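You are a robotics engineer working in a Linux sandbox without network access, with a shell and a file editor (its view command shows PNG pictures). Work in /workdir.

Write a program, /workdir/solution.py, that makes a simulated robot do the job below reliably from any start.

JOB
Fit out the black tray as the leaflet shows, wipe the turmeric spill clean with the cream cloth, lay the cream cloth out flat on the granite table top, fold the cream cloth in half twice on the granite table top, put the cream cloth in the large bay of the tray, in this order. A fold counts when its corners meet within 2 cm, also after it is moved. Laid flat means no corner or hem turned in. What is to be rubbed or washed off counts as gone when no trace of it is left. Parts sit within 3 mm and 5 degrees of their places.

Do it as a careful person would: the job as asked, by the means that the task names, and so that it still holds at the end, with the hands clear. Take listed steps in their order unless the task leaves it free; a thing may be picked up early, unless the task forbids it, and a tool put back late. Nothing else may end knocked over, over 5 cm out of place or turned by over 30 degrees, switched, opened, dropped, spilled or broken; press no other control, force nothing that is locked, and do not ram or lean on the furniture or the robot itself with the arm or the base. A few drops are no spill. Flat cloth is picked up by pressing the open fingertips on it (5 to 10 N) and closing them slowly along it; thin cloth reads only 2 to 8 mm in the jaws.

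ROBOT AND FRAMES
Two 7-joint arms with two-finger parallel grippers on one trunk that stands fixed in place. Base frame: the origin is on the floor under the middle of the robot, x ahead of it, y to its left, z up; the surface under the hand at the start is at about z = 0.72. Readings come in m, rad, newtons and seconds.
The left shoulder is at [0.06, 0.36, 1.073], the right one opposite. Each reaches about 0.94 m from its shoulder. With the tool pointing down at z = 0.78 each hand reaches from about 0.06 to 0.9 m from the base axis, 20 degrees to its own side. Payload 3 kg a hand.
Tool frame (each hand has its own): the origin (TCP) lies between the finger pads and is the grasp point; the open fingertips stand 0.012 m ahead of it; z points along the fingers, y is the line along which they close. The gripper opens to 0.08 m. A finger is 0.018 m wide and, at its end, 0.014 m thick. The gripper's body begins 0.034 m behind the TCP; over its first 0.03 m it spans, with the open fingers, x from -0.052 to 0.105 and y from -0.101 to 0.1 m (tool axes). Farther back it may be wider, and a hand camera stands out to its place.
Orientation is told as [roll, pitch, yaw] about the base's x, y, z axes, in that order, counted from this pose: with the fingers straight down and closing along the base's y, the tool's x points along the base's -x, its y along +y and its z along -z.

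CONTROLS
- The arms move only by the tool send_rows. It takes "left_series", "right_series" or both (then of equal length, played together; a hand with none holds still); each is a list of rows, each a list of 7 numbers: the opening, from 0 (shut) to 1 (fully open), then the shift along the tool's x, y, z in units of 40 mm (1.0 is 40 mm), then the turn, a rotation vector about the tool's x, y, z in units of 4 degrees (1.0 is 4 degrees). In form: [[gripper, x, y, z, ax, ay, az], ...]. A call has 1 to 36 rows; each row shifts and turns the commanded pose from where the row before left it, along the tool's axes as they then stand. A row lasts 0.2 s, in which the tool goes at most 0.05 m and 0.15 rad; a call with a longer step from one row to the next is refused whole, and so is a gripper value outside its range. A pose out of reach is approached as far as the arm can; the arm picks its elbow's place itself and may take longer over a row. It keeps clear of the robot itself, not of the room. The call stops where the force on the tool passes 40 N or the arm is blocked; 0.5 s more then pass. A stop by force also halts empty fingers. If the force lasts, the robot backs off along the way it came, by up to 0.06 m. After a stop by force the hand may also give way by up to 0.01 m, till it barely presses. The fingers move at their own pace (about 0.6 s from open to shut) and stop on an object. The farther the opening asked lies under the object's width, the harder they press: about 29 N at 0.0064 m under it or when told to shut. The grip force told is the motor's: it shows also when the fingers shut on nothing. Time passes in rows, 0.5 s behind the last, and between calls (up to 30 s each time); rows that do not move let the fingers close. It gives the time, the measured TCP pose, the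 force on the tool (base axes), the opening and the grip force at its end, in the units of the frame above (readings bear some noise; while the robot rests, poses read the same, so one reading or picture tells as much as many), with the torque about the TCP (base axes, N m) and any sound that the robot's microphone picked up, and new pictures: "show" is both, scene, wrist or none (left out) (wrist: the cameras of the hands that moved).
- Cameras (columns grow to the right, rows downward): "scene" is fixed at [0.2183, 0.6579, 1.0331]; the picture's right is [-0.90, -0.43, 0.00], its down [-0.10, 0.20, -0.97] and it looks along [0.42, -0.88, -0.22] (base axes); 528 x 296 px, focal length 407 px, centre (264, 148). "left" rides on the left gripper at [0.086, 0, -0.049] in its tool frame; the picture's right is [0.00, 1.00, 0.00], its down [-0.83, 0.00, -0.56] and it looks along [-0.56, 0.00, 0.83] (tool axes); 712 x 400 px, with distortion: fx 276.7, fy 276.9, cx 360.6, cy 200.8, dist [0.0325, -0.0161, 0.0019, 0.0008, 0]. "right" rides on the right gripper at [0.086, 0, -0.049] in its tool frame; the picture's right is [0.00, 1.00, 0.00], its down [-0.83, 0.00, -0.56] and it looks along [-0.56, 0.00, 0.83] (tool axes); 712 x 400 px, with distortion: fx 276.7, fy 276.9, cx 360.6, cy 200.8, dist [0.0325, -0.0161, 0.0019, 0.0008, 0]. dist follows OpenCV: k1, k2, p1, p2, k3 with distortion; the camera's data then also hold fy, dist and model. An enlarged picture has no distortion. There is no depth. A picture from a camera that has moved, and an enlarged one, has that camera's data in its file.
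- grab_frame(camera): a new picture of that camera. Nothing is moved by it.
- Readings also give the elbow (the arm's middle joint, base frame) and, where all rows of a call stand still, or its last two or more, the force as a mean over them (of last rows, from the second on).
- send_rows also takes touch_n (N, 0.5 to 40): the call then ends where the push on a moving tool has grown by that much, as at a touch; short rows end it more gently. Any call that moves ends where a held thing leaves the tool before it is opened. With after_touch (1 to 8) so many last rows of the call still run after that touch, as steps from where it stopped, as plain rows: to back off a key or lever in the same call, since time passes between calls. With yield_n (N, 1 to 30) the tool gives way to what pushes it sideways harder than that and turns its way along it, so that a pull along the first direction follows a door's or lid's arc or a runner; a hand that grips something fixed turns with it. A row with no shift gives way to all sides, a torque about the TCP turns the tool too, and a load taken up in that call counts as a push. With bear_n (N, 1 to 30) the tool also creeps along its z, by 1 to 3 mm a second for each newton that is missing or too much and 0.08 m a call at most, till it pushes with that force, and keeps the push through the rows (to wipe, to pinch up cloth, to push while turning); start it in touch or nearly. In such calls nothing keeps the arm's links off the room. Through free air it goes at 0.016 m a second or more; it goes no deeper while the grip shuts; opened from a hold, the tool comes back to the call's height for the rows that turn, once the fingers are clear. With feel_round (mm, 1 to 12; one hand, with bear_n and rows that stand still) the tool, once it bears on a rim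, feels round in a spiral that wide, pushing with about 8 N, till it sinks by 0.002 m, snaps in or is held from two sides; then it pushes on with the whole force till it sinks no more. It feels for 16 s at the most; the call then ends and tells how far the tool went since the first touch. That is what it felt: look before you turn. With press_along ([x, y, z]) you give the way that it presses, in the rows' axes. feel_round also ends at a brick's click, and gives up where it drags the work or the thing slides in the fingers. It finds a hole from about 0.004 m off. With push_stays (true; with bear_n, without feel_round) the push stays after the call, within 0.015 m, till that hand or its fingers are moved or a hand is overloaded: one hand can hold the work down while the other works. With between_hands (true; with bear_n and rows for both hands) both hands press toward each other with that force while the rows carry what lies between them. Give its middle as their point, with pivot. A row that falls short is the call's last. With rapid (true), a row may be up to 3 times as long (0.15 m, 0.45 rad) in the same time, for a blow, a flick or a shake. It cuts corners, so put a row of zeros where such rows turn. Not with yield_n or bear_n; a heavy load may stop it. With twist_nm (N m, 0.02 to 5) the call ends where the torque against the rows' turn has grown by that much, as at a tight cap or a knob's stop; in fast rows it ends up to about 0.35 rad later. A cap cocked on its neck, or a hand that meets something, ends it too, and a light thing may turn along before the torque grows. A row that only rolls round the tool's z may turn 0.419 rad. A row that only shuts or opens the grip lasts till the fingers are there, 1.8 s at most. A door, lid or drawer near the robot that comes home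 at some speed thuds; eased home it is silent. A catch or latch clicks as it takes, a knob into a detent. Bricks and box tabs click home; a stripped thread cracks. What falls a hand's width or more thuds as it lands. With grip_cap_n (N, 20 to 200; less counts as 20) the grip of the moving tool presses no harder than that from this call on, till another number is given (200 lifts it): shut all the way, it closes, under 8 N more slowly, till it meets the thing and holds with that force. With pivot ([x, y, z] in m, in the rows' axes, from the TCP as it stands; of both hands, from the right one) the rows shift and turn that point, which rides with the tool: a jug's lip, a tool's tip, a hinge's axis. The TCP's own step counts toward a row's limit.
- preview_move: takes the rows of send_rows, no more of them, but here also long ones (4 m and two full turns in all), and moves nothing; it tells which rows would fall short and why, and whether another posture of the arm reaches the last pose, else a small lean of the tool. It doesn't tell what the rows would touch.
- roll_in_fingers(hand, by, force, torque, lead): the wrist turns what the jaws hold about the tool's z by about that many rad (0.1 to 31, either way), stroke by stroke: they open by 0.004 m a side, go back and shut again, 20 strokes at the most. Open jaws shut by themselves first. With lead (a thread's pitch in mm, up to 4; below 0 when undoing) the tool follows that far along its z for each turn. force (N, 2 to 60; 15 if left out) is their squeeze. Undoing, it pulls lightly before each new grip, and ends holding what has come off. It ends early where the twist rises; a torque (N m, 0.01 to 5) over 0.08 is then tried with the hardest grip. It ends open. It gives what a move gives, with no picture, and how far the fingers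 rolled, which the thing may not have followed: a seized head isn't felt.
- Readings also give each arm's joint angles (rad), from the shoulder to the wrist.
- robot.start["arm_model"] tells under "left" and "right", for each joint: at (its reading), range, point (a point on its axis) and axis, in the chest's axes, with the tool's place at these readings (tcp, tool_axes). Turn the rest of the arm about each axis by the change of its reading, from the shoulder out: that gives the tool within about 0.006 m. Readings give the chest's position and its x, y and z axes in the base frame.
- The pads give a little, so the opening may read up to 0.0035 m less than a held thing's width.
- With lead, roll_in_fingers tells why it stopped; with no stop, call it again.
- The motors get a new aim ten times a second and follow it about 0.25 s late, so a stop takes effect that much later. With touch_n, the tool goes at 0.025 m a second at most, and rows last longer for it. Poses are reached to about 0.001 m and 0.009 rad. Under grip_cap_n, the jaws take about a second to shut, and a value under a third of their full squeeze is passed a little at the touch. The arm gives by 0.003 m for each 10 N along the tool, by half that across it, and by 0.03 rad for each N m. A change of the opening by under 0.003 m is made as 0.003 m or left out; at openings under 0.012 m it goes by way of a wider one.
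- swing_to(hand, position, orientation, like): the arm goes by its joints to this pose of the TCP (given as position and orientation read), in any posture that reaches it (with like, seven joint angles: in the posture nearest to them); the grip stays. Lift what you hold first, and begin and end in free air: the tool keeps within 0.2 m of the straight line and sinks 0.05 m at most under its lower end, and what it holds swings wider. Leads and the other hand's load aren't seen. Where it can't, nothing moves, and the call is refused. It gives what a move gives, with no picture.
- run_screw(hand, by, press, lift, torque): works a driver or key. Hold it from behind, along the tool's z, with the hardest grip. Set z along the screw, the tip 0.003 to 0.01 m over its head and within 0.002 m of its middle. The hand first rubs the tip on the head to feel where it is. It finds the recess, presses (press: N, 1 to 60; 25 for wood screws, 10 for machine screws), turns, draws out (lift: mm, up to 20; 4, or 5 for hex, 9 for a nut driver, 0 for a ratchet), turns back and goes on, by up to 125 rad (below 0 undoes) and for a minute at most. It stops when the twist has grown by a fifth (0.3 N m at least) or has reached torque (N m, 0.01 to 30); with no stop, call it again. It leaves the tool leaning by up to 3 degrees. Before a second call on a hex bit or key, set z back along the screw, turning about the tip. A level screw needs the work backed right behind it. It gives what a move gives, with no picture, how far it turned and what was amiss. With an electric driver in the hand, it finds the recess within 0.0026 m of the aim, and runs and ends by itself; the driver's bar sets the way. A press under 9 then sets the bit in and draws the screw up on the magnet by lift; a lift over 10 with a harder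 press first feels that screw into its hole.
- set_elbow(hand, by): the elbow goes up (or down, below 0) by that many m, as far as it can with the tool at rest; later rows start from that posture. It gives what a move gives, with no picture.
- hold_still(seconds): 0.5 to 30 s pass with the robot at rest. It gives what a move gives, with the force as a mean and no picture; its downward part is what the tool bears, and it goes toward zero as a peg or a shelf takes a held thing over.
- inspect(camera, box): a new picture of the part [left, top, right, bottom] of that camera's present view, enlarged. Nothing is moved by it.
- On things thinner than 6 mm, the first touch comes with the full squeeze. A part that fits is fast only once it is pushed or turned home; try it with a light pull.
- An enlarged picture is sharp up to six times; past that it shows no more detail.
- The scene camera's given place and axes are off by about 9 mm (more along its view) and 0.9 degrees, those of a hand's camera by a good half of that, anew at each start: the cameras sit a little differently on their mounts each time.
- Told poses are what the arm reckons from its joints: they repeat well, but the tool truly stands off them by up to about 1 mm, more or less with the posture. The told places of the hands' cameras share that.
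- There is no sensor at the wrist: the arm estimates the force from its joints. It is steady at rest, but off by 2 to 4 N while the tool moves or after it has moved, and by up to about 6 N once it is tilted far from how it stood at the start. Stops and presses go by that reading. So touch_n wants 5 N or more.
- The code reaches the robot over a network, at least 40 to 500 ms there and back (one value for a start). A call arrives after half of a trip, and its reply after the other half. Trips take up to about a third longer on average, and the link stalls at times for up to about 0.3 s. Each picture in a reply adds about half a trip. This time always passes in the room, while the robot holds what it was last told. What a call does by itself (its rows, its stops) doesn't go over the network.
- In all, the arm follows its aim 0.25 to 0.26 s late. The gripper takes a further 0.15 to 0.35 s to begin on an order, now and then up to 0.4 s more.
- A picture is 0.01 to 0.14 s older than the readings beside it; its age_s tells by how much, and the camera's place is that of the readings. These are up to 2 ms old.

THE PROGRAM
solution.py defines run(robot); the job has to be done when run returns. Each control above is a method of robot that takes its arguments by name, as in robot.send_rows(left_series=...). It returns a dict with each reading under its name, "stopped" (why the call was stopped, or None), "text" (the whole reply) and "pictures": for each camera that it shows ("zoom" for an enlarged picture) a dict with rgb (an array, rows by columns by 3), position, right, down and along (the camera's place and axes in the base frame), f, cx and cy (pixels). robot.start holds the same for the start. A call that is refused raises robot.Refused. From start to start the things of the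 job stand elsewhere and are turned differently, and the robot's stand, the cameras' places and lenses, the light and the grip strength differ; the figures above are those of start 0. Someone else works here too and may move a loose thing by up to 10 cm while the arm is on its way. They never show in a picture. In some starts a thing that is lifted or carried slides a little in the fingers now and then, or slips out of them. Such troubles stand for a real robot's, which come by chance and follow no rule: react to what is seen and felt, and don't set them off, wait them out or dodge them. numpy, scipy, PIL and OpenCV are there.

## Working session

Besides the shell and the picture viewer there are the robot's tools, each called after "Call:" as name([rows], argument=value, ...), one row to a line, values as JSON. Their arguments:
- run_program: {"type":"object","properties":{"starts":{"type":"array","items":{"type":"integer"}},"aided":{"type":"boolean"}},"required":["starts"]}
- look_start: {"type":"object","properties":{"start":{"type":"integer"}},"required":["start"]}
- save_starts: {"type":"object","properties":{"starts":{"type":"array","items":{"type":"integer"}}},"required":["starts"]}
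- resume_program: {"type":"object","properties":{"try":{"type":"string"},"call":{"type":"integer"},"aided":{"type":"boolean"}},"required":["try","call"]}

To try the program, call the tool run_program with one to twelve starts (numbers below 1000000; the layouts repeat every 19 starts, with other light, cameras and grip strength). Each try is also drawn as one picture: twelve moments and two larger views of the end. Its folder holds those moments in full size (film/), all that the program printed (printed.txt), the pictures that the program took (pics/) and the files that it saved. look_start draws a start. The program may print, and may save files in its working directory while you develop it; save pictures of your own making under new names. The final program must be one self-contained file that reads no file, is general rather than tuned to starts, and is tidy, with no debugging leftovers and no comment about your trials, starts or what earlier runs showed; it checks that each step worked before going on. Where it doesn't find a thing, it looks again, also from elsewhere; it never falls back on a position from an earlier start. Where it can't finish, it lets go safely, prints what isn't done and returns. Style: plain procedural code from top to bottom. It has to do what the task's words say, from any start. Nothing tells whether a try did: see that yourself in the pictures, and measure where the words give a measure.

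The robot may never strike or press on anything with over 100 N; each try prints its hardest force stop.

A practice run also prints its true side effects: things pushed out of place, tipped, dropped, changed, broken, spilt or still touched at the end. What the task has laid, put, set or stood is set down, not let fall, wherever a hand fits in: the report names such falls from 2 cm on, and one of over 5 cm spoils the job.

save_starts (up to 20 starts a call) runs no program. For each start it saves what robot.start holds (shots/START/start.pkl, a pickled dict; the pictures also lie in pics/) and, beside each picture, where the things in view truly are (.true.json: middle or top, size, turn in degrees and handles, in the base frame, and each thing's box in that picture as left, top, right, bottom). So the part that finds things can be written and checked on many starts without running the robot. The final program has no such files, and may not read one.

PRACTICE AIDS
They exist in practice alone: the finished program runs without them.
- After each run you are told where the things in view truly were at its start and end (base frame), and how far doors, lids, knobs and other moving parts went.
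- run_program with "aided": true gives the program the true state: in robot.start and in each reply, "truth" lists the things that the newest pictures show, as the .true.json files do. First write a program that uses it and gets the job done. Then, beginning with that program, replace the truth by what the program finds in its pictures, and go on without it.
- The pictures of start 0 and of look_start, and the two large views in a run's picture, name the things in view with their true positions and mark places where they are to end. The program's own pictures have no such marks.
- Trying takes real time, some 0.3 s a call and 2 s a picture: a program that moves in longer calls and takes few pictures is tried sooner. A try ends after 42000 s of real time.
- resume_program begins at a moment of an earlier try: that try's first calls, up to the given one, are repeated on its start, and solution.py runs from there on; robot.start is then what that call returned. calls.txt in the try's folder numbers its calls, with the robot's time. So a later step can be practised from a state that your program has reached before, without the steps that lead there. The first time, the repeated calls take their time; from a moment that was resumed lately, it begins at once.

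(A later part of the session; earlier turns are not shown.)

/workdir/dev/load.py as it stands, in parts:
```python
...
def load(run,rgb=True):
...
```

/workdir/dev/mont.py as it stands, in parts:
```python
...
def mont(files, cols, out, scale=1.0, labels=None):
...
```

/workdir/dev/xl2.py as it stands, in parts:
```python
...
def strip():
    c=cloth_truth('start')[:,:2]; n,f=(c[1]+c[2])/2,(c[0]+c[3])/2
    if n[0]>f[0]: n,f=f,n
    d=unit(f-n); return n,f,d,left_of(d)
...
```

Call:
run_program(starts=[600,601,602,603,604,605,606,607,608,609,610,611])

```text
start 600: the program ran to its end; ended at 480 s after 272 calls; force stops 0; side effects: none; picture: runs/150_start600/film.png
truly, at the start (base frame, m): yellow rack middle [0.655, -0.15, 0.734], turned -13.0 degrees; white soap tub middle [0.747, 0.047, 0.742], turned -155.0 degrees; green scourer middle [0.648, 0.036, 0.73], turned 119.0 degrees; cream cloth middle [0.581, 0.283, 0.725], its own corners [[0.576, 0.316, 0.725], [0.432, 0.141, 0.724], [0.504, 0.284, 0.722], [0.736, 0.422, 0.721]], 56% lying open; turmeric spill middle [0.59, 0.0, 0.72], turned -90.0 degrees; granite table top top [0.65, 0.0, 0.72], turned -90.0 degrees; large bay of the tray top [0.603, -0.335, 0.724], turned -90.0 degrees; black tray middle [0.645, -0.335, 0.733], turned -90.0 degrees
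truly, at the end (base frame, m): yellow rack middle [0.759, -0.304, 0.738], turned 90.0 degrees; white soap tub middle [0.758, -0.404, 0.746], turned -110.0 degrees; green scourer middle [0.759, -0.303, 0.762], turned 90.0 degrees; cream cloth middle [0.602, -0.344, 0.729], its own corners [[0.521, -0.41, 0.729], [0.521, -0.41, 0.727], [0.522, -0.413, 0.726], [0.528, -0.417, 0.726]], 26% lying open; granite table top top [0.65, 0.0, 0.72], turned -90.0 degrees; large bay of the tray top [0.601, -0.338, 0.724], turned -91.0 degrees; black tray middle [0.643, -0.339, 0.733], turned -91.0 degrees
The job is done.

start 601: the program ran to its end; ended at 600 s after 296 calls; force stops 0; side effects: none; picture: runs/150_start601/film.png
truly, at the start (base frame, m): yellow rack middle [0.523, 0.012, 0.734], turned 83.0 degrees; white soap tub middle [0.745, 0.041, 0.742], turned -77.0 degrees; green scourer middle [0.618, -0.127, 0.73], turned 161.0 degrees; cream cloth middle [0.638, 0.311, 0.725], its own corners [[0.637, 0.345, 0.725], [0.47, 0.191, 0.724], [0.562, 0.322, 0.722], [0.81, 0.428, 0.721]], 57% lying open; turmeric spill middle [0.59, -0.05, 0.72], turned -90.0 degrees; granite table top top [0.65, -0.05, 0.72], turned -90.0 degrees; large bay of the tray top [0.602, -0.385, 0.724], turned -90.0 degrees; leaflet middle [0.892, -0.001, 0.853], turned -91.0 degrees; black tray middle [0.645, -0.385, 0.733], turned -90.0 degrees
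truly, at the end (base frame, m): yellow rack middle [0.759, -0.352, 0.738], turned 90.0 degrees; white soap tub middle [0.76, -0.452, 0.746], turned -46.0 degrees; green scourer middle [0.758, -0.351, 0.762], turned -90.0 degrees; cream cloth middle [0.602, -0.387, 0.73], its own corners [[0.521, -0.461, 0.73], [0.524, -0.457, 0.728], [0.524, -0.458, 0.726], [0.53, -0.46, 0.725]], 26% lying open; granite table top top [0.65, -0.05, 0.72], turned -90.0 degrees; large bay of the tray top [0.601, -0.389, 0.724], turned -90.0 degrees; black tray middle [0.644, -0.389, 0.733], turned -90.0 degrees
The job is done.

start 602: the program ran to its end; ended at 523 s after 273 calls; force stops 0; side effects: none; picture: runs/150_start602/film.png
truly, at the start (base frame, m): yellow rack middle [0.587, 0.029, 0.734], turned -69.0 degrees; white soap tub middle [0.837, 0.151, 0.742], turned -99.0 degrees; green scourer middle [0.741, -0.135, 0.73], turned -85.0 degrees; cream cloth middle [0.656, 0.339, 0.725], its own corners [[0.664, 0.372, 0.725], [0.464, 0.264, 0.724], [0.585, 0.369, 0.722], [0.852, 0.411, 0.721]], 57% lying open; turmeric spill middle [0.64, 0.0, 0.72], turned -90.0 degrees; granite table top top [0.7, 0.0, 0.72], turned -90.0 degrees; large bay of the tray top [0.652, -0.335, 0.724], turned -90.0 degrees; black tray middle [0.695, -0.335, 0.733], turned -90.0 degrees
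truly, at the end (base frame, m): yellow rack middle [0.81, -0.301, 0.738], turned -90.0 degrees; white soap tub middle [0.81, -0.402, 0.746], turned -24.0 degrees; green scourer middle [0.81, -0.302, 0.762], turned -89.0 degrees; cream cloth middle [0.654, -0.337, 0.729], its own corners [[0.578, -0.406, 0.732], [0.576, -0.406, 0.728], [0.573, -0.408, 0.727], [0.578, -0.411, 0.725]], 27% lying open; granite table top top [0.7, 0.0, 0.72], turned -90.0 degrees; large bay of the tray top [0.652, -0.338, 0.724], turned -90.0 degrees; black tray middle [0.695, -0.338, 0.733], turned -90.0 degrees
The job is done.

start 603: the program ran to its end; ended at 614 s after 288 calls; force stops 0; side effects: none; picture: runs/150_start603/film.png
truly, at the start (base frame, m): yellow rack middle [0.742, -0.099, 0.734], turned -135.0 degrees; white soap tub middle [0.631, 0.007, 0.742], turned 142.0 degrees; green scourer middle [0.696, 0.139, 0.73], turned 46.0 degrees; cream cloth middle [0.62, 0.365, 0.725], its own corners [[0.616, 0.398, 0.725], [0.469, 0.225, 0.724], [0.544, 0.367, 0.722], [0.777, 0.502, 0.721]], 56% lying open; turmeric spill middle [0.59, 0.05, 0.72], turned -90.0 degrees; granite table top top [0.65, 0.05, 0.72], turned -90.0 degrees; large bay of the tray top [0.603, -0.285, 0.724], turned -90.0 degrees; black tray middle [0.645, -0.285, 0.733], turned -90.0 degrees
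truly, at the end (base frame, m): yellow rack middle [0.765, -0.251, 0.738], turned -92.0 degrees; white soap tub middle [0.761, -0.351, 0.746], turned 155.0 degrees; green scourer middle [0.765, -0.251, 0.762], turned -93.0 degrees; cream cloth middle [0.61, -0.282, 0.73], its own corners [[0.53, -0.347, 0.734], [0.53, -0.347, 0.728], [0.524, -0.348, 0.727], [0.529, -0.352, 0.725]], 26% lying open; granite table top top [0.65, 0.05, 0.72], turned -90.0 degrees; large bay of the tray top [0.605, -0.28, 0.724], turned -93.0 degrees; black tray middle [0.648, -0.282, 0.733], turned -93.0 degrees
The job is done.

start 604: the program ran to its end; ended at 567 s after 294 calls; force stops 0; side effects: none; picture: runs/150_start604/film.png
truly, at the start (base frame, m): yellow rack middle [0.791, -0.035, 0.734], turned 85.0 degrees; white soap tub middle [0.738, 0.125, 0.742], turned -113.0 degrees; green scourer middle [0.633, -0.111, 0.73], turned 153.0 degrees; cream cloth middle [0.634, 0.313, 0.725], its own corners [[0.633, 0.348, 0.725], [0.47, 0.189, 0.724], [0.558, 0.323, 0.722], [0.803, 0.436, 0.721]], 57% lying open; turmeric spill middle [0.59, -0.05, 0.72], turned -90.0 degrees; granite table top top [0.65, -0.05, 0.72], turned -90.0 degrees; large bay of the tray top [0.602, -0.385, 0.724], turned -90.0 degrees; black tray middle [0.645, -0.385, 0.733], turned -90.0 degrees
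truly, at the end (base frame, m): yellow rack middle [0.761, -0.35, 0.738], turned 90.0 degrees; white soap tub middle [0.761, -0.451, 0.746], turned -53.0 degrees; green scourer middle [0.761, -0.35, 0.762], turned 90.0 degrees; cream cloth middle [0.606, -0.383, 0.73], its own corners [[0.531, -0.453, 0.732], [0.533, -0.456, 0.728], [0.525, -0.456, 0.727], [0.53, -0.457, 0.725]], 25% lying open; granite table top top [0.65, -0.05, 0.72], turned -90.0 degrees; large bay of the tray top [0.603, -0.386, 0.724], turned -90.0 degrees; black tray middle [0.645, -0.386, 0.733], turned -90.0 degrees
The job is done.

start 605: the program ran to its end; ended at 495 s after 272 calls; force stops 0; side effects: none; picture: runs/150_start605/film.png
truly, at the start (base frame, m): yellow rack middle [0.681, -0.094, 0.734], turned -116.0 degrees; white soap tub middle [0.694, 0.186, 0.742], turned -79.0 degrees; green scourer middle [0.617, 0.11, 0.73], turned 97.0 degrees; cream cloth middle [0.634, 0.366, 0.725], its own corners [[0.636, 0.4, 0.725], [0.462, 0.253, 0.724], [0.559, 0.381, 0.722], [0.812, 0.475, 0.721]], 56% lying open; turmeric spill middle [0.59, 0.05, 0.72], turned -90.0 degrees; granite table top top [0.65, 0.05, 0.72], turned -90.0 degrees; large bay of the tray top [0.602, -0.285, 0.724], turned -90.0 degrees; black tray middle [0.645, -0.285, 0.733], turned -90.0 degrees
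truly, at the end (base frame, m): yellow rack middle [0.76, -0.25, 0.738], turned -90.0 degrees; white soap tub middle [0.76, -0.35, 0.746], turned -5.0 degrees; green scourer middle [0.76, -0.25, 0.762], turned 89.0 degrees; cream cloth middle [0.605, -0.288, 0.729], its own corners [[0.531, -0.357, 0.73], [0.53, -0.359, 0.728], [0.526, -0.361, 0.726], [0.529, -0.364, 0.726]], 26% lying open; granite table top top [0.65, 0.05, 0.72], turned -90.0 degrees; large bay of the tray top [0.602, -0.286, 0.724], turned -90.0 degrees; black tray middle [0.644, -0.286, 0.733], turned -90.0 degrees
The job is done.

start 606: the program ran to its end; ended at 491 s after 254 calls; force stops 0; side effects: none; picture: runs/150_start606/film.png
truly, at the start (base frame, m): yellow rack middle [0.64, -0.149, 0.734], turned -113.0 degrees; white soap tub middle [0.628, 0.026, 0.742], turned -90.0 degrees; green scourer middle [0.712, 0.002, 0.73], turned 104.0 degrees; cream cloth middle [0.606, 0.27, 0.725], its own corners [[0.609, 0.304, 0.725], [0.431, 0.162, 0.724], [0.531, 0.287, 0.722], [0.786, 0.375, 0.721]], 56% lying open; turmeric spill middle [0.59, -0.05, 0.72], turned -90.0 degrees; granite table top top [0.65, -0.05, 0.72], turned -90.0 degrees; large bay of the tray top [0.602, -0.385, 0.724], turned -90.0 degrees; black tray middle [0.645, -0.385, 0.733], turned -90.0 degrees
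truly, at the end (base frame, m): yellow rack middle [0.763, -0.349, 0.738], turned -90.0 degrees; white soap tub middle [0.763, -0.449, 0.746], turned -76.0 degrees; green scourer middle [0.763, -0.348, 0.762], turned 90.0 degrees; cream cloth middle [0.605, -0.388, 0.729], its own corners [[0.524, -0.453, 0.729], [0.524, -0.455, 0.728], [0.526, -0.458, 0.727], [0.529, -0.461, 0.726]], 27% lying open; granite table top top [0.65, -0.05, 0.72], turned -90.0 degrees; large bay of the tray top [0.605, -0.385, 0.724], turned -90.0 degrees; black tray middle [0.647, -0.385, 0.733], turned -90.0 degrees
The job is done.

start 607: the program ran to its end; ended at 595 s after 296 calls; force stops 0; side effects: none; picture: runs/150_start607/film.png
truly, at the start (base frame, m): yellow rack middle [0.69, -0.14, 0.734], turned -123.0 degrees; white soap tub middle [0.747, 0.043, 0.742], turned -96.0 degrees; green scourer middle [0.813, -0.139, 0.73], turned -1.0 degrees; cream cloth middle [0.659, 0.281, 0.725], its own corners [[0.667, 0.314, 0.725], [0.468, 0.203, 0.724], [0.588, 0.31, 0.722], [0.854, 0.356, 0.721]], 57% lying open; turmeric spill middle [0.64, -0.05, 0.72], turned -90.0 degrees; granite table top top [0.7, -0.05, 0.72], turned -90.0 degrees; large bay of the tray top [0.653, -0.385, 0.724], turned -90.0 degrees; black tray middle [0.695, -0.385, 0.733], turned -90.0 degrees
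truly, at the end (base frame, m): yellow rack middle [0.814, -0.347, 0.738], turned -91.0 degrees; white soap tub middle [0.811, -0.448, 0.746], turned -22.0 degrees; green scourer middle [0.814, -0.348, 0.762], turned 89.0 degrees; cream cloth middle [0.658, -0.377, 0.729], its own corners [[0.579, -0.443, 0.73], [0.578, -0.445, 0.728], [0.573, -0.44, 0.727], [0.577, -0.445, 0.726]], 27% lying open; granite table top top [0.7, -0.05, 0.72], turned -90.0 degrees; large bay of the tray top [0.655, -0.38, 0.724], turned -91.0 degrees; black tray middle [0.697, -0.381, 0.733], turned -91.0 degrees
The job is done.

start 608: the program ran to its end; ended at 524 s after 253 calls; force stops 0; side effects: none; picture: runs/150_start608/film.png
truly, at the start (base frame, m): yellow rack middle [0.742, -0.272, 0.734], turned -100.0 degrees; white soap tub middle [0.706, -0.069, 0.742], turned -57.0 degrees; green scourer middle [0.601, -0.287, 0.73], turned 88.0 degrees; cream cloth middle [0.582, 0.195, 0.725], its own corners [[0.594, 0.227, 0.725], [0.382, 0.143, 0.724], [0.515, 0.233, 0.722], [0.785, 0.244, 0.721]], 57% lying open; turmeric spill middle [0.59, -0.15, 0.72], turned -90.0 degrees; granite table top top [0.65, -0.15, 0.72], turned -90.0 degrees; large bay of the tray top [0.602, -0.485, 0.724], turned -90.0 degrees; black tray middle [0.645, -0.485, 0.733], turned -90.0 degrees
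truly, at the end (base frame, m): yellow rack middle [0.761, -0.451, 0.738], turned -90.0 degrees; white soap tub middle [0.761, -0.552, 0.746], turned -42.0 degrees; green scourer middle [0.762, -0.451, 0.762], turned 90.0 degrees; cream cloth middle [0.606, -0.486, 0.729], its own corners [[0.527, -0.552, 0.73], [0.526, -0.554, 0.728], [0.524, -0.554, 0.726], [0.527, -0.556, 0.725]], 27% lying open; granite table top top [0.65, -0.15, 0.72], turned -90.0 degrees; large bay of the tray top [0.603, -0.487, 0.724], turned -90.0 degrees; black tray middle [0.645, -0.487, 0.733], turned -90.0 degrees
The job is done.

start 609: the program ran to its end; ended at 520 s after 273 calls; force stops 0; side effects: none; picture: runs/150_start609/film.png
truly, at the start (base frame, m): yellow rack middle [0.654, -0.241, 0.734], turned 118.0 degrees; white soap tub middle [0.707, 0.032, 0.742], turned -92.0 degrees; green scourer middle [0.743, -0.107, 0.73], turned -44.0 degrees; cream cloth middle [0.601, 0.231, 0.725], its own corners [[0.607, 0.264, 0.725], [0.416, 0.141, 0.724], [0.528, 0.255, 0.722], [0.79, 0.32, 0.721]], 57% lying open; turmeric spill middle [0.59, -0.1, 0.72], turned -90.0 degrees; granite table top top [0.65, -0.1, 0.72], turned -90.0 degrees; large bay of the tray top [0.602, -0.435, 0.724], turned -90.0 degrees; black tray middle [0.645, -0.435, 0.733], turned -90.0 degrees
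truly, at the end (base frame, m): yellow rack middle [0.759, -0.402, 0.738], turned 90.0 degrees; white soap tub middle [0.759, -0.502, 0.746], turned -77.0 degrees; green scourer middle [0.759, -0.402, 0.762], turned -89.0 degrees; cream cloth middle [0.605, -0.437, 0.729], its own corners [[0.526, -0.505, 0.729], [0.527, -0.506, 0.728], [0.525, -0.505, 0.727], [0.526, -0.511, 0.725]], 26% lying open; granite table top top [0.65, -0.1, 0.72], turned -90.0 degrees; large bay of the tray top [0.601, -0.439, 0.724], turned -90.0 degrees; black tray middle [0.643, -0.439, 0.733], turned -90.0 degrees
The job is done.

start 610: the program ran to its end; ended at 608 s after 299 calls; force stops 0; side effects: none; picture: runs/150_start610/film.png
truly, at the start (base frame, m): yellow rack middle [0.761, 0.063, 0.734], turned 108.0 degrees; white soap tub middle [0.686, 0.175, 0.742], turned -104.0 degrees; green scourer middle [0.632, -0.002, 0.73], turned -79.0 degrees; cream cloth middle [0.642, 0.349, 0.725], its own corners [[0.645, 0.381, 0.724], [0.47, 0.236, 0.724], [0.566, 0.363, 0.722], [0.818, 0.461, 0.721]], 57% lying open; turmeric spill middle [0.59, 0.05, 0.72], turned -90.0 degrees; granite table top top [0.65, 0.05, 0.72], turned -90.0 degrees; large bay of the tray top [0.602, -0.285, 0.724], turned -90.0 degrees; black tray middle [0.645, -0.285, 0.733], turned -90.0 degrees
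truly, at the end (base frame, m): yellow rack middle [0.76, -0.252, 0.738], turned -91.0 degrees; white soap tub middle [0.758, -0.353, 0.746], turned -45.0 degrees; green scourer middle [0.76, -0.252, 0.762], turned -91.0 degrees; cream cloth middle [0.602, -0.284, 0.729], its own corners [[0.522, -0.349, 0.73], [0.523, -0.35, 0.729], [0.52, -0.351, 0.727], [0.525, -0.358, 0.726]], 26% lying open; granite table top top [0.65, 0.05, 0.72], turned -90.0 degrees; large bay of the tray top [0.601, -0.287, 0.724], turned -91.0 degrees; black tray middle [0.643, -0.287, 0.733], turned -91.0 degrees
The job is done.

start 611: the program ran to its end; ended at 476 s after 259 calls; force stops 0; side effects: none; picture: runs/150_start611/film.png
truly, at the start (base frame, m): yellow rack middle [0.659, -0.189, 0.734], turned -89.0 degrees; white soap tub middle [0.586, -0.081, 0.742], turned 144.0 degrees; green scourer middle [0.732, -0.041, 0.73], turned -5.0 degrees; cream cloth middle [0.632, 0.263, 0.725], its own corners [[0.646, 0.295, 0.725], [0.431, 0.216, 0.724], [0.567, 0.303, 0.722], [0.837, 0.307, 0.721]], 57% lying open; turmeric spill middle [0.64, -0.05, 0.72], turned -90.0 degrees; granite table top top [0.7, -0.05, 0.72], turned -90.0 degrees; large bay of the tray top [0.652, -0.385, 0.724], turned -90.0 degrees; black tray middle [0.695, -0.385, 0.733], turned -90.0 degrees
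truly, at the end (base frame, m): yellow rack middle [0.811, -0.351, 0.738], turned -90.0 degrees; white soap tub middle [0.812, -0.451, 0.746], turned 160.0 degrees; green scourer middle [0.812, -0.351, 0.762], turned 91.0 degrees; cream cloth middle [0.655, -0.39, 0.729], its own corners [[0.571, -0.453, 0.732], [0.572, -0.454, 0.727], [0.574, -0.461, 0.726], [0.579, -0.462, 0.725]], 27% lying open; granite table top top [0.7, -0.05, 0.72], turned -90.0 degrees; large bay of the tray top [0.653, -0.388, 0.724], turned -90.0 degrees; black tray middle [0.695, -0.387, 0.733], turned -90.0 degrees
The job is done.
```

```bash
cd /workdir && cp solution.py dev/final_150.py && for d in runs/150_start6*; do echo "== $d: $(cat $d/printed.txt | tr '\n' '|')"; done; ls runs/150_start600; ls runs/150_start600/film; sed -n 1,40p dev/replay.py; cat dev/mont.py
```

```text
== runs/150_start600: The job is done.|
== runs/150_start601: The job is done.|
== runs/150_start602: The job is done.|
== runs/150_start603: The job is done.|
== runs/150_start604: The job is done.|
== runs/150_start605: The job is done.|
== runs/150_start606: The job is done.|
== runs/150_start607: The job is done.|
== runs/150_start608: The job is done.|
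== runs/150_start609: The job is done.|
== runs/150_start610: The job is done.|
== runs/150_start611: The job is done.|
calls.txt
film
film.png
pics
printed.txt
solution.py
00_0s.png
01_27s.png
02_51s.png
03_75s.png
04_97s.png
05_122s.png
06_147s.png
07_196s.png
08_246s.png
09_316s.png
10_399s.png
11_480s.png
# replay.py RUN STATEPKL : scourer, rack and tub in each picture of an unlogged run
import sys,glob,json,pickle,cv2,numpy as np
for f in sorted(glob.glob('src/*.py')): exec(open(f).read())
def log(*a): pass
state.update(pickle.load(open(sys.argv[2],'rb')))
for f in sorted(glob.glob(sys.argv[1]+'/pics/*_right.png')):
    p=json.load(open(f[:-3]+'json')); p['rgb']=cv2.imread(f)[...,::-1].copy()
    v=make_view(p,state['mount']['right'],state['grey']['right']); v['clear']=np.ones(v['rgb'].shape[:2],bool)
    o=[]
    for n in ('scourer','tub'):
        fr=find_part(v,n,TABLE+PARTS[n]['seat'][2],0.0015)
        o.append(fr and np.round(fr[0][:2]*1000,1))
    if o[0] is not None and o[1] is not None: print(f[-13:-10],np.round(v['position'],2),o[0],o[1],o[0]-o[1])
import cv2, numpy as np, sys
def mont(files, cols, out, scale=1.0, labels=None):
    ims=[]
    for i,f in enumerate(files):
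        im=cv2.imread(f) if isinstance(f,str) else f.copy()
        if scale!=1: im=cv2.resize(im,None,fx=scale,fy=scale,interpolation=cv2.INTER_AREA if scale<1 else cv2.INTER_CUBIC)
        if labels is not None: cv2.putText(im,str(labels[i]),(4,16),0,0.55,(0,255,255),2)
        ims.append(im)
    h=max(i.shape[0] for i in ims); w=max(i.shape[1] for i in ims)
    rows=(len(ims)+cols-1)//cols
    M=np.zeros((rows*h,cols*w,3),np.uint8)
    for i,im in enumerate(ims):
        M[i//cols*h:i//cols*h+im.shape[0], i%cols*w:i%cols*w+im.shape[1]]=im
    cv2.imwrite(out,M)
if __name__=='__main__':
    mont(sys.argv[4:],int(sys.argv[2]),sys.argv[1],float(sys.argv[3]),[f.split('/')[-1][:-4] for f in sys.argv[4:]])
```

View /workdir/runs/150_start603/film.png

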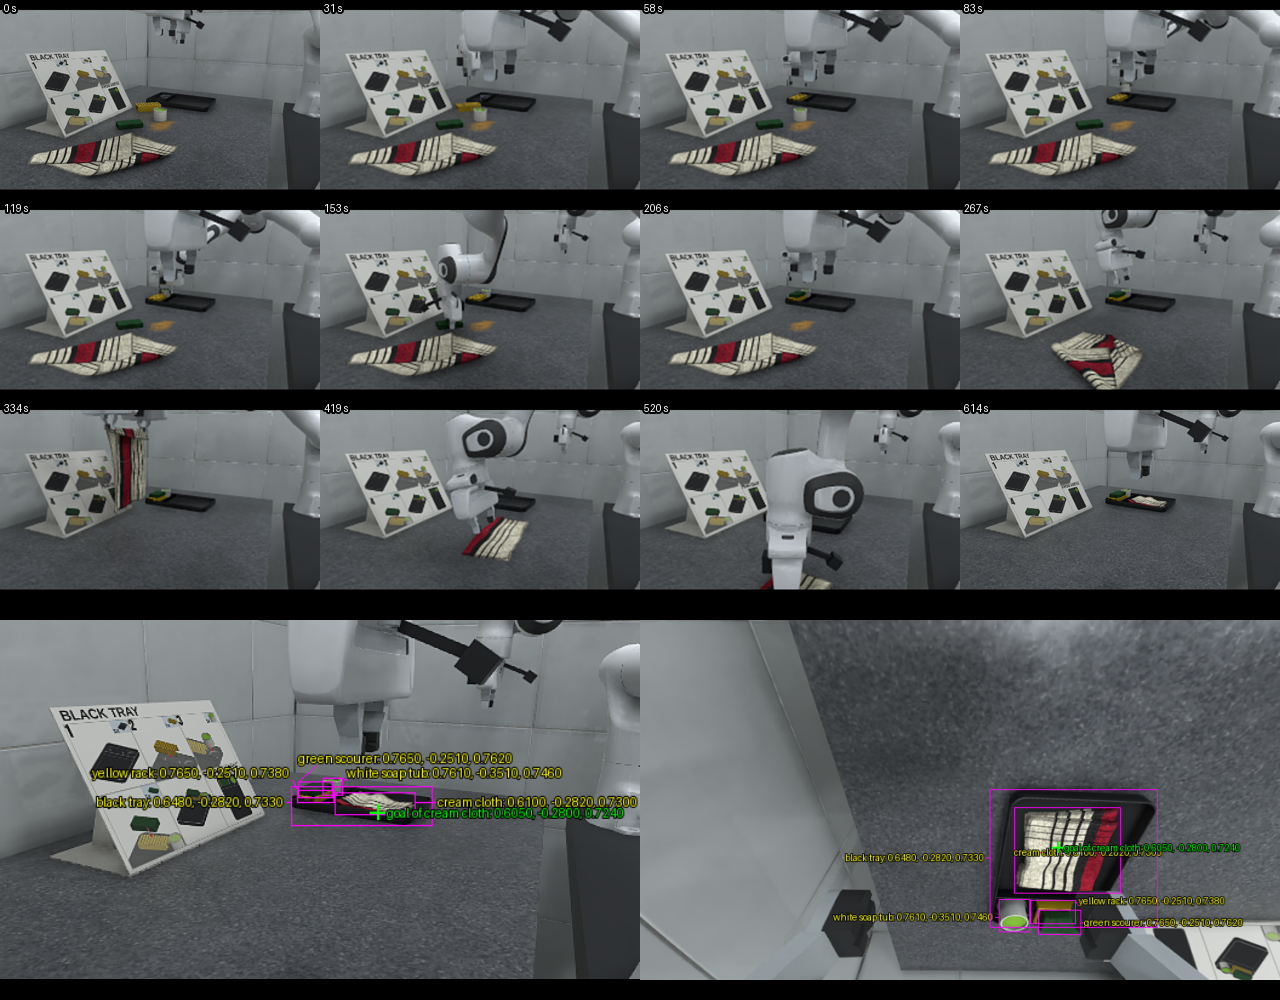

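```bash
cd /workdir && python3 - <<'E'
import numpy as np, itertools
D={600:([0.759,-0.304],90,[0.758,-0.404],[0.759,-0.303],90,[0.643,-0.339],-91,[0.645,-0.335],[[0.521,-0.41,0.729],[0.521,-0.41,0.727],[0.522,-0.413,0.726],[0.528,-0.417,0.726]]),
601:([0.759,-0.352],90,[0.76,-0.452],[0.758,-0.351],-90,[0.644,-0.389],-90,[0.645,-0.385],[[0.521,-0.461,0.73],[0.524,-0.457,0.728],[0.524,-0.458,0.726],[0.53,-0.46,0.725]]),
602:([0.81,-0.301],-90,[0.81,-0.402],[0.81,-0.302],-89,[0.695,-0.338],-90,[0.695,-0.335],[[0.578,-0.406,0.732],[0.576,-0.406,0.728],[0.573,-0.408,0.727],[0.578,-0.411,0.725]]),
603:([0.765,-0.251],-92,[0.761,-0.351],[0.765,-0.251],-93,[0.648,-0.282],-93,[0.645,-0.285],[[0.53,-0.347,0.734],[0.53,-0.347,0.728],[0.524,-0.348,0.727],[0.529,-0.352,0.725]]),
604:([0.761,-0.35],90,[0.761,-0.451],[0.761,-0.35],90,[0.645,-0.386],-90,[0.645,-0.385],[[0.531,-0.453,0.732],[0.533,-0.456,0.728],[0.525,-0.456,0.727],[0.53,-0.457,0.725]]),
605:([0.76,-0.25],-90,[0.76,-0.35],[0.76,-0.25],89,[0.644,-0.286],-90,[0.645,-0.285],[[0.531,-0.357,0.73],[0.53,-0.359,0.728],[0.526,-0.361,0.726],[0.529,-0.364,0.726]]),
606:([0.763,-0.349],-90,[0.763,-0.449],[0.763,-0.348],90,[0.647,-0.385],-90,[0.645,-0.385],[[0.524,-0.453,0.729],[0.524,-0.455,0.728],[0.526,-0.458,0.727],[0.529,-0.461,0.726]]),
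607:([0.814,-0.347],-91,[0.811,-0.448],[0.814,-0.348],89,[0.697,-0.381],-91,[0.695,-0.385],[[0.579,-0.443,0.73],[0.578,-0.445,0.728],[0.573,-0.44,0.727],[0.577,-0.445,0.726]]),
608:([0.761,-0.451],-90,[0.761,-0.552],[0.762,-0.451],90,[0.645,-0.487],-90,[0.645,-0.485],[[0.527,-0.552,0.73],[0.526,-0.554,0.728],[0.524,-0.554,0.726],[0.527,-0.556,0.725]]),
609:([0.759,-0.402],90,[0.759,-0.502],[0.759,-0.402],-89,[0.643,-0.439],-90,[0.645,-0.435],[[0.526,-0.505,0.729],[0.527,-0.506,0.728],[0.525,-0.505,0.727],[0.526,-0.511,0.725]]),
610:([0.76,-0.252],-91,[0.758,-0.353],[0.76,-0.252],-91,[0.643,-0.287],-91,[0.645,-0.285],[[0.522,-0.349,0.73],[0.523,-0.35,0.729],[0.52,-0.351,0.727],[0.525,-0.358,0.726]]),
611:([0.811,-0.351],-90,[0.812,-0.451],[0.812,-0.351],91,[0.695,-0.387],-90,[0.695,-0.385],[[0.571,-0.453,0.732],[0.572,-0.454,0.727],[0.574,-0.461,0.726],[0.579,-0.462,0.725]])}
for s,(r,ra,t,c,ca,y,ya,y0,C) in D.items():
    a=np.radians(ya+90); R=np.array([[np.cos(a),np.sin(a)],[-np.sin(a),np.cos(a)]])
    f=lambda p:np.round(R@(np.array(p)-y)*1000,1)
    g=max(np.linalg.norm(np.subtract(p,q)) for p,q in itertools.combinations(C,2))
    w=lambda d:(d+90)%180-90
    print(s,'rack',f(r),w(ra-ya),'tub',f(t),'scourer-rack',np.round(np.subtract(c,r)*1000),w(ca-ra),'tray moved',round(np.linalg.norm(np.subtract(y,y0))*1000),'gap',round(g*1000))
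E
sed -n '/^def run/,$p' solution.py; grep -n "^def " solution.py | sed -n 60,140p; ls runs/150_start600/pics/*.png | wc -l; sed -n 100,200p runs/150_start600/calls.txt | cut -c1-110
```

```text
600 rack [115.4  37. ] 1 tub [116.1 -63. ] scourer-rack [0. 1.] 0 tray moved 4 gap 10
601 rack [115.  37.] 0 tub [116. -63.] scourer-rack [-1.  1.] 0 tray moved 4 gap 10
602 rack [115.  37.] 0 tub [115. -64.] scourer-rack [ 0. -1.] 1 tray moved 3 gap 9
603 rack [115.2  37.1] 1 tub [116.5 -63. ] scourer-rack [0. 0.] -1 tray moved 4 gap 10
604 rack [116.  36.] 0 tub [116. -65.] scourer-rack [0. 0.] 0 tray moved 1 gap 8
605 rack [116.  36.] 0 tub [116. -64.] scourer-rack [0. 0.] -1 tray moved 1 gap 8
606 rack [116.  36.] 0 tub [116. -64.] scourer-rack [0. 1.] 0 tray moved 2 gap 10
607 rack [116.4  36. ] 0 tub [115.2 -65. ] scourer-rack [ 0. -1.] 0 tray moved 4 gap 7
608 rack [116.  36.] 0 tub [116. -65.] scourer-rack [1. 0.] 0 tray moved 2 gap 6
609 rack [116.  37.] 0 tub [116. -63.] scourer-rack [0. 0.] 1 tray moved 4 gap 7
610 rack [116.4  37. ] 0 tub [116.1 -64. ] scourer-rack [0. 0.] 0 tray moved 3 gap 10
611 rack [116.  36.] 0 tub [117. -64.] scourer-rack [1. 0.] 1 tray moved 2 gap 14
def run(robot):
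    state.clear()
    state.update(robot=robot, reading=robot.start, grip={hand: JAW for hand in HANDS},
                 mount={}, grey={}, tray=None, parts={}, seated=set(), fallen={})
    to_do = {"look round": calibrate, "fit out the tray": fit_out_tray, "wipe the spill": wipe_spill,
             "lay out and fold the cloth": fold_cloth, "put the cloth in the bay": stow}
    try:
        for name, step in list(to_do.items()):
            step()
            del to_do[name]
        print("The job is done.")
    except (RuntimeError, ValueError, robot.Refused) as trouble:
        print(f"Stopped, because {trouble}. Not done: {'; '.join(to_do)}.")
        for hand in HANDS:
            if state["grip"][hand] == 0 and opening(hand) > 0.001:
                set_down(hand)
    park(*HANDS)
507:def find_tray(view):
531:def refine_tray(view, tray):
568:def tray_by_rack(view, tray):
575:def rim_gaps(view, tray, slack):
599:def fit_rim(view, tray):
613:def tray_in_place(view):
619:def part_model(name, view, frame):
639:def fit_outline(view, patch, model, frame, freedom):
665:def border(image):
669:def patches_of(view, mask):
674:def part_guesses(view, mask, name, level):
686:def find_part(view, name, level=TABLE, least=0.004):
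696:def soap_misfit(view, patch, frame):
703:def white_guesses(view):
715:def find_fallen(view, name):
742:def rest_pose(hand):
746:def swing_home(hand):
755:def is_away(hand):
759:def park(*hands):
768:def unwind():
777:def travel(goals):
787:def look_from(hand, position, axes):
794:def survey(spot=None):
808:def calibrate():
835:def spot_part(view, name):
845:def note_things(view):
852:def locate_tray(close=True):
876:def locate_part(name):
892:def hand_outline(width):
901:def like_turns(name, frame):
907:def is_aslant(frame):
911:def gap_round(name, points):
918:def plan_grasp(name, frame):
946:def plan_press(name, top):
959:def draw_clear(name, frame):
979:def pick_part(name):
1032:def holds_part(hand, name):
1036:def let_go(hand, width=JAW):
1041:def set_down(hand):
1048:def measure_hold(hand, name, held, view):
1066:def hand_pose_for(frame, held):
1072:def carry(hand, name, held, goal):
1090:def lower_part(hand, held, goal, clearance):
1099:def free_spot(bare):
1110:def map_bare_granite():
1117:def look_at_seat(name, yaw):
1122:def part_is_seated(name, view, slack=0.0):
1132:def seat_part(name, held):
1166:def relay_part(name, grasp):
1177:def fit_part(name):
1190:def fit_out_tray():
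1205:def warmth(rgb):
1210:def is_warm(rgb):
1214:def cloth_cells(view):
1225:def largest_sheet(cells):
1231:def middle_of(cells):
1236:def note_cloth(views):
1241:def look_down_on(spot, height=0.32):
1254:def scan_cloth():
1275:def describe_cloth(mask, red):
1286:def depth_in(cloth, points):
1292:def cloth_in_place(cloth, hand):
1307:def outermost(points, way, band=0.002):
1313:def corners_of(cloth, yaw):
1318:def loose_end(cloth):
1325:def inward_at(cloth, tip):
1331:def spot_corner(hand, corner, way):
1338:def spot_hem(hand, point, way):
1345:def fit_sheet(cloth):
1361:def shortfall(cloth, corner):
1368:def bluntness(cloth, corner):
1380:def folded_yaw(cloth):
1387:def corner_spread(corners, index):
1417:def find_stain(view, spot, half, faintest):
1430:def find_table_edge():
1454:def room():
1460:def has_room(point):
1466:def press_margin(hand, points):
1472:def best_hand(points):
1476:def come_down(cloth, spots, height=TABLE + TIP + 0.006):
1486:def within_reach(hand, point):
79
100 162.9 s send_rows
101 164.5 s send_rows
102 172.2 s send_rows
103 180.0 s send_rows
104 187.8 s send_rows
105 195.5 s send_rows
106 197.5 s send_rows
107 199.1 s send_rows
108 201.7 s send_rows
109 201.7 s grab_frame
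110 205.0 s send_rows
111 205.0 s grab_frame
112 206.2 s send_rows
113 206.3 s grab_frame
114 207.6 s send_rows
115 207.7 s grab_frame
116 210.2 s send_rows
117 210.3 s grab_frame
118 212.4 s send_rows
119 212.5 s grab_frame
120 214.1 s send_rows
121 215.9 s send_rows
122 217.5 s send_rows
123 219.5 s send_rows
124 219.5 s grab_frame
125 221.2 s send_rows
126 221.2 s grab_frame
127 224.2 s send_rows
128 224.2 s grab_frame
129 225.9 s send_rows
130 227.4 s send_rows
131 230.4 s send_rows
132 231.5 s send_rows
133 234.7 s send_rows
134 234.7 s grab_frame
135 238.6 s send_rows
136 238.7 s grab_frame
137 240.3 s send_rows
138 242.1 s send_rows
139 246.4 s send_rows
140 247.4 s send_rows
141 251.3 s send_rows
142 255.1 s send_rows
143 257.2 s send_rows
144 258.4 s send_rows
145 262.1 s send_rows
146 262.2 s grab_frame
147 263.7 s send_rows
148 263.7 s grab_frame
149 268.6 s send_rows
150 268.7 s grab_frame
151 270.3 s send_rows
152 271.9 s send_rows
153 274.8 s send_rows
154 276.1 s send_rows
155 280.5 s send_rows
156 280.5 s grab_frame
157 284.4 s send_rows
158 284.4 s grab_frame
159 285.5 s send_rows
160 285.6 s grab_frame
161 285.7 s grab_frame
162 286.6 s send_rows
163 286.7 s grab_frame
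164 288.4 s send_rows
165 290.1 s send_rows
166 298.1 s send_rows
167 299.0 s send_rows
168 301.6 s send_rows
169 301.6 s grab_frame
170 301.8 s grab_frame
171 303.8 s send_rows
172 306.0 s send_rows
173 307.1 s send_rows
174 307.2 s grab_frame
175 307.3 s grab_frame
176 312.0 s send_rows
177 316.0 s send_rows
178 316.1 s grab_frame
179 318.2 s send_rows
180 318.2 s grab_frame
181 321.1 s send_rows
182 321.2 s grab_frame
183 324.3 s send_rows
184 324.3 s grab_frame
185 326.0 s send_rows
186 327.5 s send_rows
187 331.7 s send_rows
188 332.8 s send_rows
189 335.4 s send_rows
190 335.4 s grab_frame
191 338.3 s send_rows
192 338.3 s grab_frame
193 339.6 s send_rows
194 341.1 s send_rows
195 344.3 s send_rows
196 349.8 s send_rows
197 351.6 s send_rows
198 352.9 s send_rows
199 354.9 s send_rows
200 354.9 s grab_frame
```

```bash
cd /workdir && sed -n '/^def cloth_cells/,/^def depth_in/p;/^def fit_sheet/,/^def folded_yaw/p;/^def lay_flat/,/^def [a-z_]*(.*):$/p;/^def fold_cloth/,/^def /p;/^def wipe_spill/,/^def /p' solution.py | head -210; ls runs/150_start600/pics/*.png | xargs -n1 basename | tr '\n' ' '; grep -n -E "^(CLOTH|SHEET|SIDE|CELL|TABLE)" solution.py
```

```text
def cloth_cells(view):
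    """Which cells of the map a view shows as cloth, which as its red band, and which at all."""
    bare = {**view, "rgb": np.where(leaflet_shade(view, 0.004)[..., None], np.float32(1), view["rgb"])}
    rgb, seen = top_view(bare, MAP, CLOTH_TOP)
    red = coloured(rgb, "red") & seen
    rgb = blur(rgb, 0.8)
    warm = seen & is_warm(rgb)
    sure = morph(red | warm & (rgb[..., 2] > 1.35) & (warmth(rgb) > 0.19), cv2.MORPH_OPEN, 1)
    return warm & morph(sure, cv2.MORPH_DILATE, 5), red, seen


def largest_sheet(cells):
    """The largest patch of cloth, with its black stripes filled in."""
    patches = blobs(morph(morph(cells, cv2.MORPH_CLOSE, 10), cv2.MORPH_OPEN, 1), 2000)
    return ndimage.binary_fill_holes(patches[0]) if patches else None


def middle_of(cells):
    points = to_world(MAP, np.argwhere(cells))
    return (points.min(0) + points.max(0)) / 2


def note_cloth(views):
    mask = largest_sheet(np.any([cloth_cells(view)[0] for view in views], axis=0))
    state["cloth"] = None if mask is None else middle_of(mask)


def look_down_on(spot, height=0.32):
    """A picture from above a spot on the table, by the hand on that side."""
    hand = "left" if spot[1] > 0.0 else "right"
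    position, axes = at(spot, TABLE + height), tool(0, 0.3)
    position[0] = np.clip(position[0], 0.4, state["leaflet"][0][0] - 0.06)
    while not reachable(hand, position, axes) and position[0] > 0.4:
        position[:2] += 0.01 * unit(shoulder(hand)[:2] - position[:2])
    unwind()
    state["grip"][hand] = JAW
    travel({hand: (position, axes)})
    return look(hand)


def scan_cloth():
    """The cloth's outline, from as many views above it as it takes to see all of it."""
    places = [(0.55, 0.25), (0.55, -0.15), (0.5, 0.55), (0.7, 0.3), (0.55, -0.45)]
    spot, mask = state["cloth"], None
    found, red, seen = np.zeros((3, *MAP["shape"]), bool)
    for _ in range(5):
        news = cloth_cells(look_down_on(places.pop(0) if spot is None else spot))
        found, red, seen = [old | new & ~seen for old, new in zip((found, red, seen), news)]
        mask, spot = largest_sheet(found), None
        if mask is None:
            continue
        cuts = blobs(morph(mask, cv2.MORPH_DILATE, 3) & ~seen, 4)
        if not cuts:
            break
        spot = middle_of(cuts[0])
    if mask is None:
        raise RuntimeError("the cloth was not found")
    state["cloth"] = middle_of(mask)
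    return describe_cloth(mask, red)


def describe_cloth(mask, red):
    contour = max(cv2.findContours(mask.astype(np.uint8), cv2.RETR_EXTERNAL,
                                   cv2.CHAIN_APPROX_NONE)[0], key=len)
    inside, outside = (cv2.distanceTransform(cells.astype(np.uint8), cv2.DIST_L2, 5)
                       for cells in (mask, ~mask))
    return {"outline": to_world(MAP, contour[:, 0, ::-1]), "depth": (inside - outside) * MAP["step"],
            "centre": to_world(MAP, np.argwhere(mask).mean(0)),
            "cover": mask.sum() * MAP["step"] ** 2 / SHEET.prod(),
            "red": to_world(MAP, np.argwhere(red & mask))}


def depth_in(cloth, points):
def fit_sheet(cloth):
    """The yaw of the open sheet that best explains an outline, and where its corners would be."""
    best, most = None, -np.inf
    for yaw in np.radians(np.arange(0, 180, 1.5)):
        axes = spin(yaw)[:2, :2]
        outline, red = cloth["outline"][::2] @ axes, cloth["red"][::66] @ axes
        for signs in CORNER_SIGNS:
            centre = signs * (np.percentile(outline * signs, 97, axis=0) - SHEET / 2)
            outside = (abs(outline - centre) - SHEET / 2).max(1)
            score = (np.exp(-(outside / 0.012) ** 2).sum() - 3 * np.sum(outside > 0.025)
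                     + np.sum(abs(red[:, 1] - centre[1]) < 0.035))
            if score > most:
                best, most = (yaw, (centre + CORNER_SIGNS * SHEET / 2) @ axes.T), score
    return best


def shortfall(cloth, corner):
    """How far the outline stays back from where a corner should be, and the way out to it."""
    ways = circle(1.0, count=120)[:, :2]
    gaps = ways @ corner - (cloth["outline"] @ ways.T).max(0)
    return gaps.max(), ways[gaps.argmax()]


def bluntness(cloth, corner):
    """How far a corner falls short of the point where the hems beside it would meet."""
    first = np.linalg.norm(cloth["outline"] - corner, axis=1).argmin()
    outline = np.roll(cloth["outline"], -first, axis=0)
    normals, levels = [], []
    for half in np.array_split(outline, 2):
        hem = half[abs(np.linalg.norm(half - corner, axis=1) - 0.06) < 0.03]
        normals.append(np.linalg.svd(hem - hem.mean(0))[2][1])
        levels.append(normals[-1] @ hem.mean(0))
    return -depth_in(cloth, np.linalg.lstsq(np.array(normals), levels, rcond=None)[0])[0]


def folded_yaw(cloth):
def wipe_spill():
    for spot in ((0.58, room()[1] + 0.22), (0.6, 0.25), (0.6, -0.25), (0.42, 0.0)):
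        stain = find_stain(look_down_on(spot), spot, (0.2, 0.3), 0.12)
        if len(stain) > 100:
            break
    else:
        raise RuntimeError("the spill was not found")
    stain = stain[np.linalg.norm(stain - np.median(stain, axis=0), axis=1) < 0.12]
    spot, half = (stain.min(0) + stain.max(0)) / 2, np.ptp(stain, axis=0) / 2 + 0.04
    for _ in range(4):
        scrub(stain.min(0) - 0.015, stain.max(0) + 0.015)
        stain = find_stain(look_down_on(spot, 0.18), spot, half, 0.07)
        if not len(stain):
            return
    raise RuntimeError("traces of the spill are left")


# ---------------------------------------------------------------- laying the cloth flat

# Ways to pinch beside a hem's corners, taken in turn: how far in, how far ahead, what opening.
# The right corner is carried in the first fold, so its pinch mark is kept away from the hem.
PINCHES = ((0.016, (0.028, 0.045), 0.045), (0.02, (0.017, 0.017), 0.04),
           (0.02, (0.043, 0.043), 0.075), (0.035, (0.028, 0.028), 0.045))


def work_place():
def lay_flat():
    """Open the cloth out, its length across the robot's front; gives its outline."""
    steps, hangs = [], 0
    for _ in range(70):
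        cloth = scan_cloth()
        yaw, ideal = fit_sheet(cloth)
        turn = wrap(np.pi / 2 - yaw - 0.3, np.pi) + 0.3
        # Ripples that are left from laying it down smooth out as the cloth is swung round.
        if lies_flat(cloth, yaw, 0.05 if not steps and abs(turn) > 1 else 0.018):
            if np.abs((cloth["centre"] - work_place()) * (1, 0.6)).max() < 0.025 and abs(turn) < 0.18:
                return cloth
            swing_cloth(cloth, work_place(), turn)
        elif cloth["cover"] < 0.4 or len(steps) > 9:
            steps.append(draw_out(cloth, steps.count("miss") % 2))
        else:
            steps.append(open_by_hem(cloth, yaw, ideal, steps, long_hem=hangs % 5 > 2))
        if "hang" in steps:
            steps, hangs = [], hangs + 1
    raise RuntimeError("the cloth would not lie flat")


# ---------------------------------------------------------------- folding

CLAMP_ROLL = 1.1
STRIP = np.array([0.138, 0.36])         # the cloth folded once, across and along the red band
STACK = np.array([0.141, 0.18])         # and folded twice
STACK_HOLD = -0.035                     # it is held this far from its middle, toward its corners


def is_folded(cloth, size, slack, open_corners, spread):
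def fold_cloth():
    """Lay the cloth out flat and fold it twice; a fold that went askew is shaken out again."""
    if "spot" not in state:
        state["spot"] = clamp_spot()
    for spread in (0.02, 0.02, 0.02, 0.021, 0.021, 0.021):
        cloth = lay_flat()
        if fold_once(cloth) and fold_again(spread):
            return
    raise RuntimeError("the corners of the folded cloth would not meet")


# ---------------------------------------------------------------- stowing

def slide_tray(goal):
000_left.png 000_right.png 000_scene.png 001_left.png 001_right.png 002_left.png 002_right.png 004_left.png 004_right.png 005_left.png 005_right.png 007_left.png 007_right.png 011_right.png 016_right.png 025_right.png 036_right.png 039_right.png 043_right.png 048_left.png 069_right.png 079_right.png 088_right.png 091_right.png 095_right.png 104_right.png 113_right.png 116_right.png 119_right.png 121_left.png 123_left.png 136_left.png 138_left.png 141_left.png 143_left.png 145_left.png 147_left.png 153_left.png 155_left.png 157_left.png 164_left.png 166_left.png 178_left.png 180_left.png 182_left.png 189_left.png 191_left.png 193_left.png 194_right.png 196_left.png 203_left.png 204_right.png 208_left.png 209_right.png 213_left.png 215_left.png 217_right.png 219_left.png 226_left.png 228_left.png 237_left.png 239_left.png 243_right.png 245_right.png 255_right.png 257_left.png 259_left.png 267_left.png 269_left.png 275_left.png 277_left.png 287_right.png 291_right.png 294_right.png 296_right.png 305_right.png 308_right.png 310_right.png 312_right.png 14:SIDE = {"left": 1.0, "right": -1.0}
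16:TABLE = 0.72                # height of the table top
1198:SHEET = np.array([0.354, 0.279])        # the cloth, laid out
1199:CLOTH_TOP = TABLE + 0.003
```

```bash
cd /workdir && cat > dev/chk.py <<'E'
# chk.py RUN : per try, the last picture of the open sheet before folding, and the wiped spot before and after
import sys,glob,json,cv2,numpy as np
sys.path.insert(0,'dev'); from mont import mont
def top(f,c,half,step):
    p=json.load(open(f[:-3]+'json')); im=cv2.imread(f)
    xs=np.arange(c[0]+half[0],c[0]-half[0],-step); ys=np.arange(c[1]+half[1],c[1]-half[1],-step)
    P=np.stack([*np.meshgrid(xs,ys,indexing='ij'),np.full((len(xs),len(ys)),0.722)],-1)-p['position']
    Q=P@np.array([p['right'],p['down'],p['along']]).T
    a,b=Q[...,0]/Q[...,2],Q[...,1]/Q[...,2]; r=a*a+b*b; k=p['dist']
    g=1+k[0]*r+k[1]*r*r
    u=p['f']*(a*g+2*k[2]*a*b+k[3]*(r+2*a*a))+p['cx']; v=p['fy']*(b*g+k[2]*(r+2*b*b)+2*k[3]*a*b)+p['cy']
    u[(Q[...,2]<0.02)|(r>3.5)]=-9
    return cv2.remap(im,u.astype('f4'),v.astype('f4'),cv2.INTER_CUBIC),xs,ys,p
flat,lab,wip,wl=[],[],[],[]
for d in sorted(glob.glob(f'runs/{sys.argv[1]}_start*')):
    fs=[f for f in sorted(glob.glob(d+'/pics/*.png')) if 'scene' not in f]
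    pick=None; low=[]
    for f in fs:
        t,xs,ys,p=top(f,(0.55,0.05),(0.35,0.6),0.003)
        g=t.astype(float).mean(2); m=np.median(g[g>0]) if (g>0).any() else 255
        if p['position'][2]<1.0:
            continue
        b=t.astype(float); mask=(((b[...,2]>b[...,0]*1.08)&(g>1.4*m))|((b[...,2]>2*b[...,1])&(b[...,2]>50))).astype('u1')
        mask=cv2.morphologyEx(cv2.morphologyEx(mask,cv2.MORPH_CLOSE,np.ones((7,7))),cv2.MORPH_OPEN,np.ones((5,5)))
        n,l,st,ce=cv2.connectedComponentsWithStats(mask)
        if n<2: continue
        i=1+st[1:,4].argmax(); cov=st[i,4]*9e-6/(0.354*0.279)
        if 0.85<cov<1.15: pick=(f,(xs[int(ce[i][1])],ys[int(ce[i][0])]),cov)
    if pick: flat.append(top(pick[0],pick[1],(0.18,0.22),0.0012)[0]); lab.append(f'{d[-3:]} {pick[0][-13:-4].strip("/")} {pick[2]:.2f}')
    sy={600:0,601:-.05,602:0,603:.05,604:-.05,605:.05,606:-.05,607:-.05,608:-.15,609:-.1,610:.05,611:-.05}[int(d[-3:])]
    sx=0.64 if int(d[-3:]) in (602,607,611) else 0.59
    for f in fs:
        p=json.load(open(f[:-3]+'json'))
        if 0.93<p['position'][2]<1.02 and abs(p['along'][1])<0.02 and abs(p['position'][1]-sy)<0.04 and int(f.split('/')[-1][:3])>100 and (not pick or f<pick[0]): low.append(f)
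    for f in low[:2]: wip.append(top(f,(sx,sy),(0.09,0.11),0.0008)[0]); wl.append(f'{d[-3:]} {f.split("/")[-1][:-4]}')
mont(flat,4,'view/a.png',1,lab); mont(wip,5,'view/b.png',1,wl); print(lab,wl)
E
python3 dev/chk.py 150
```

```text
['600 189_left 0.92', '601 217_left 0.98', '602 189_left 0.99', '603 199_left 0.86', '605 187_left 0.93', '606 171_left 0.95', '607 216_left 1.07', '608 170_left 0.94', '609 192_left 0.95', '610 210_left 0.95', '611 177_left 0.93'] ['600 136_left', '601 136_right', '602 139_left', '603 145_left', '604 155_right', '605 136_left', '606 113_right', '607 166_right', '608 117_right', '609 141_right', '610 158_left', '611 125_right']
```

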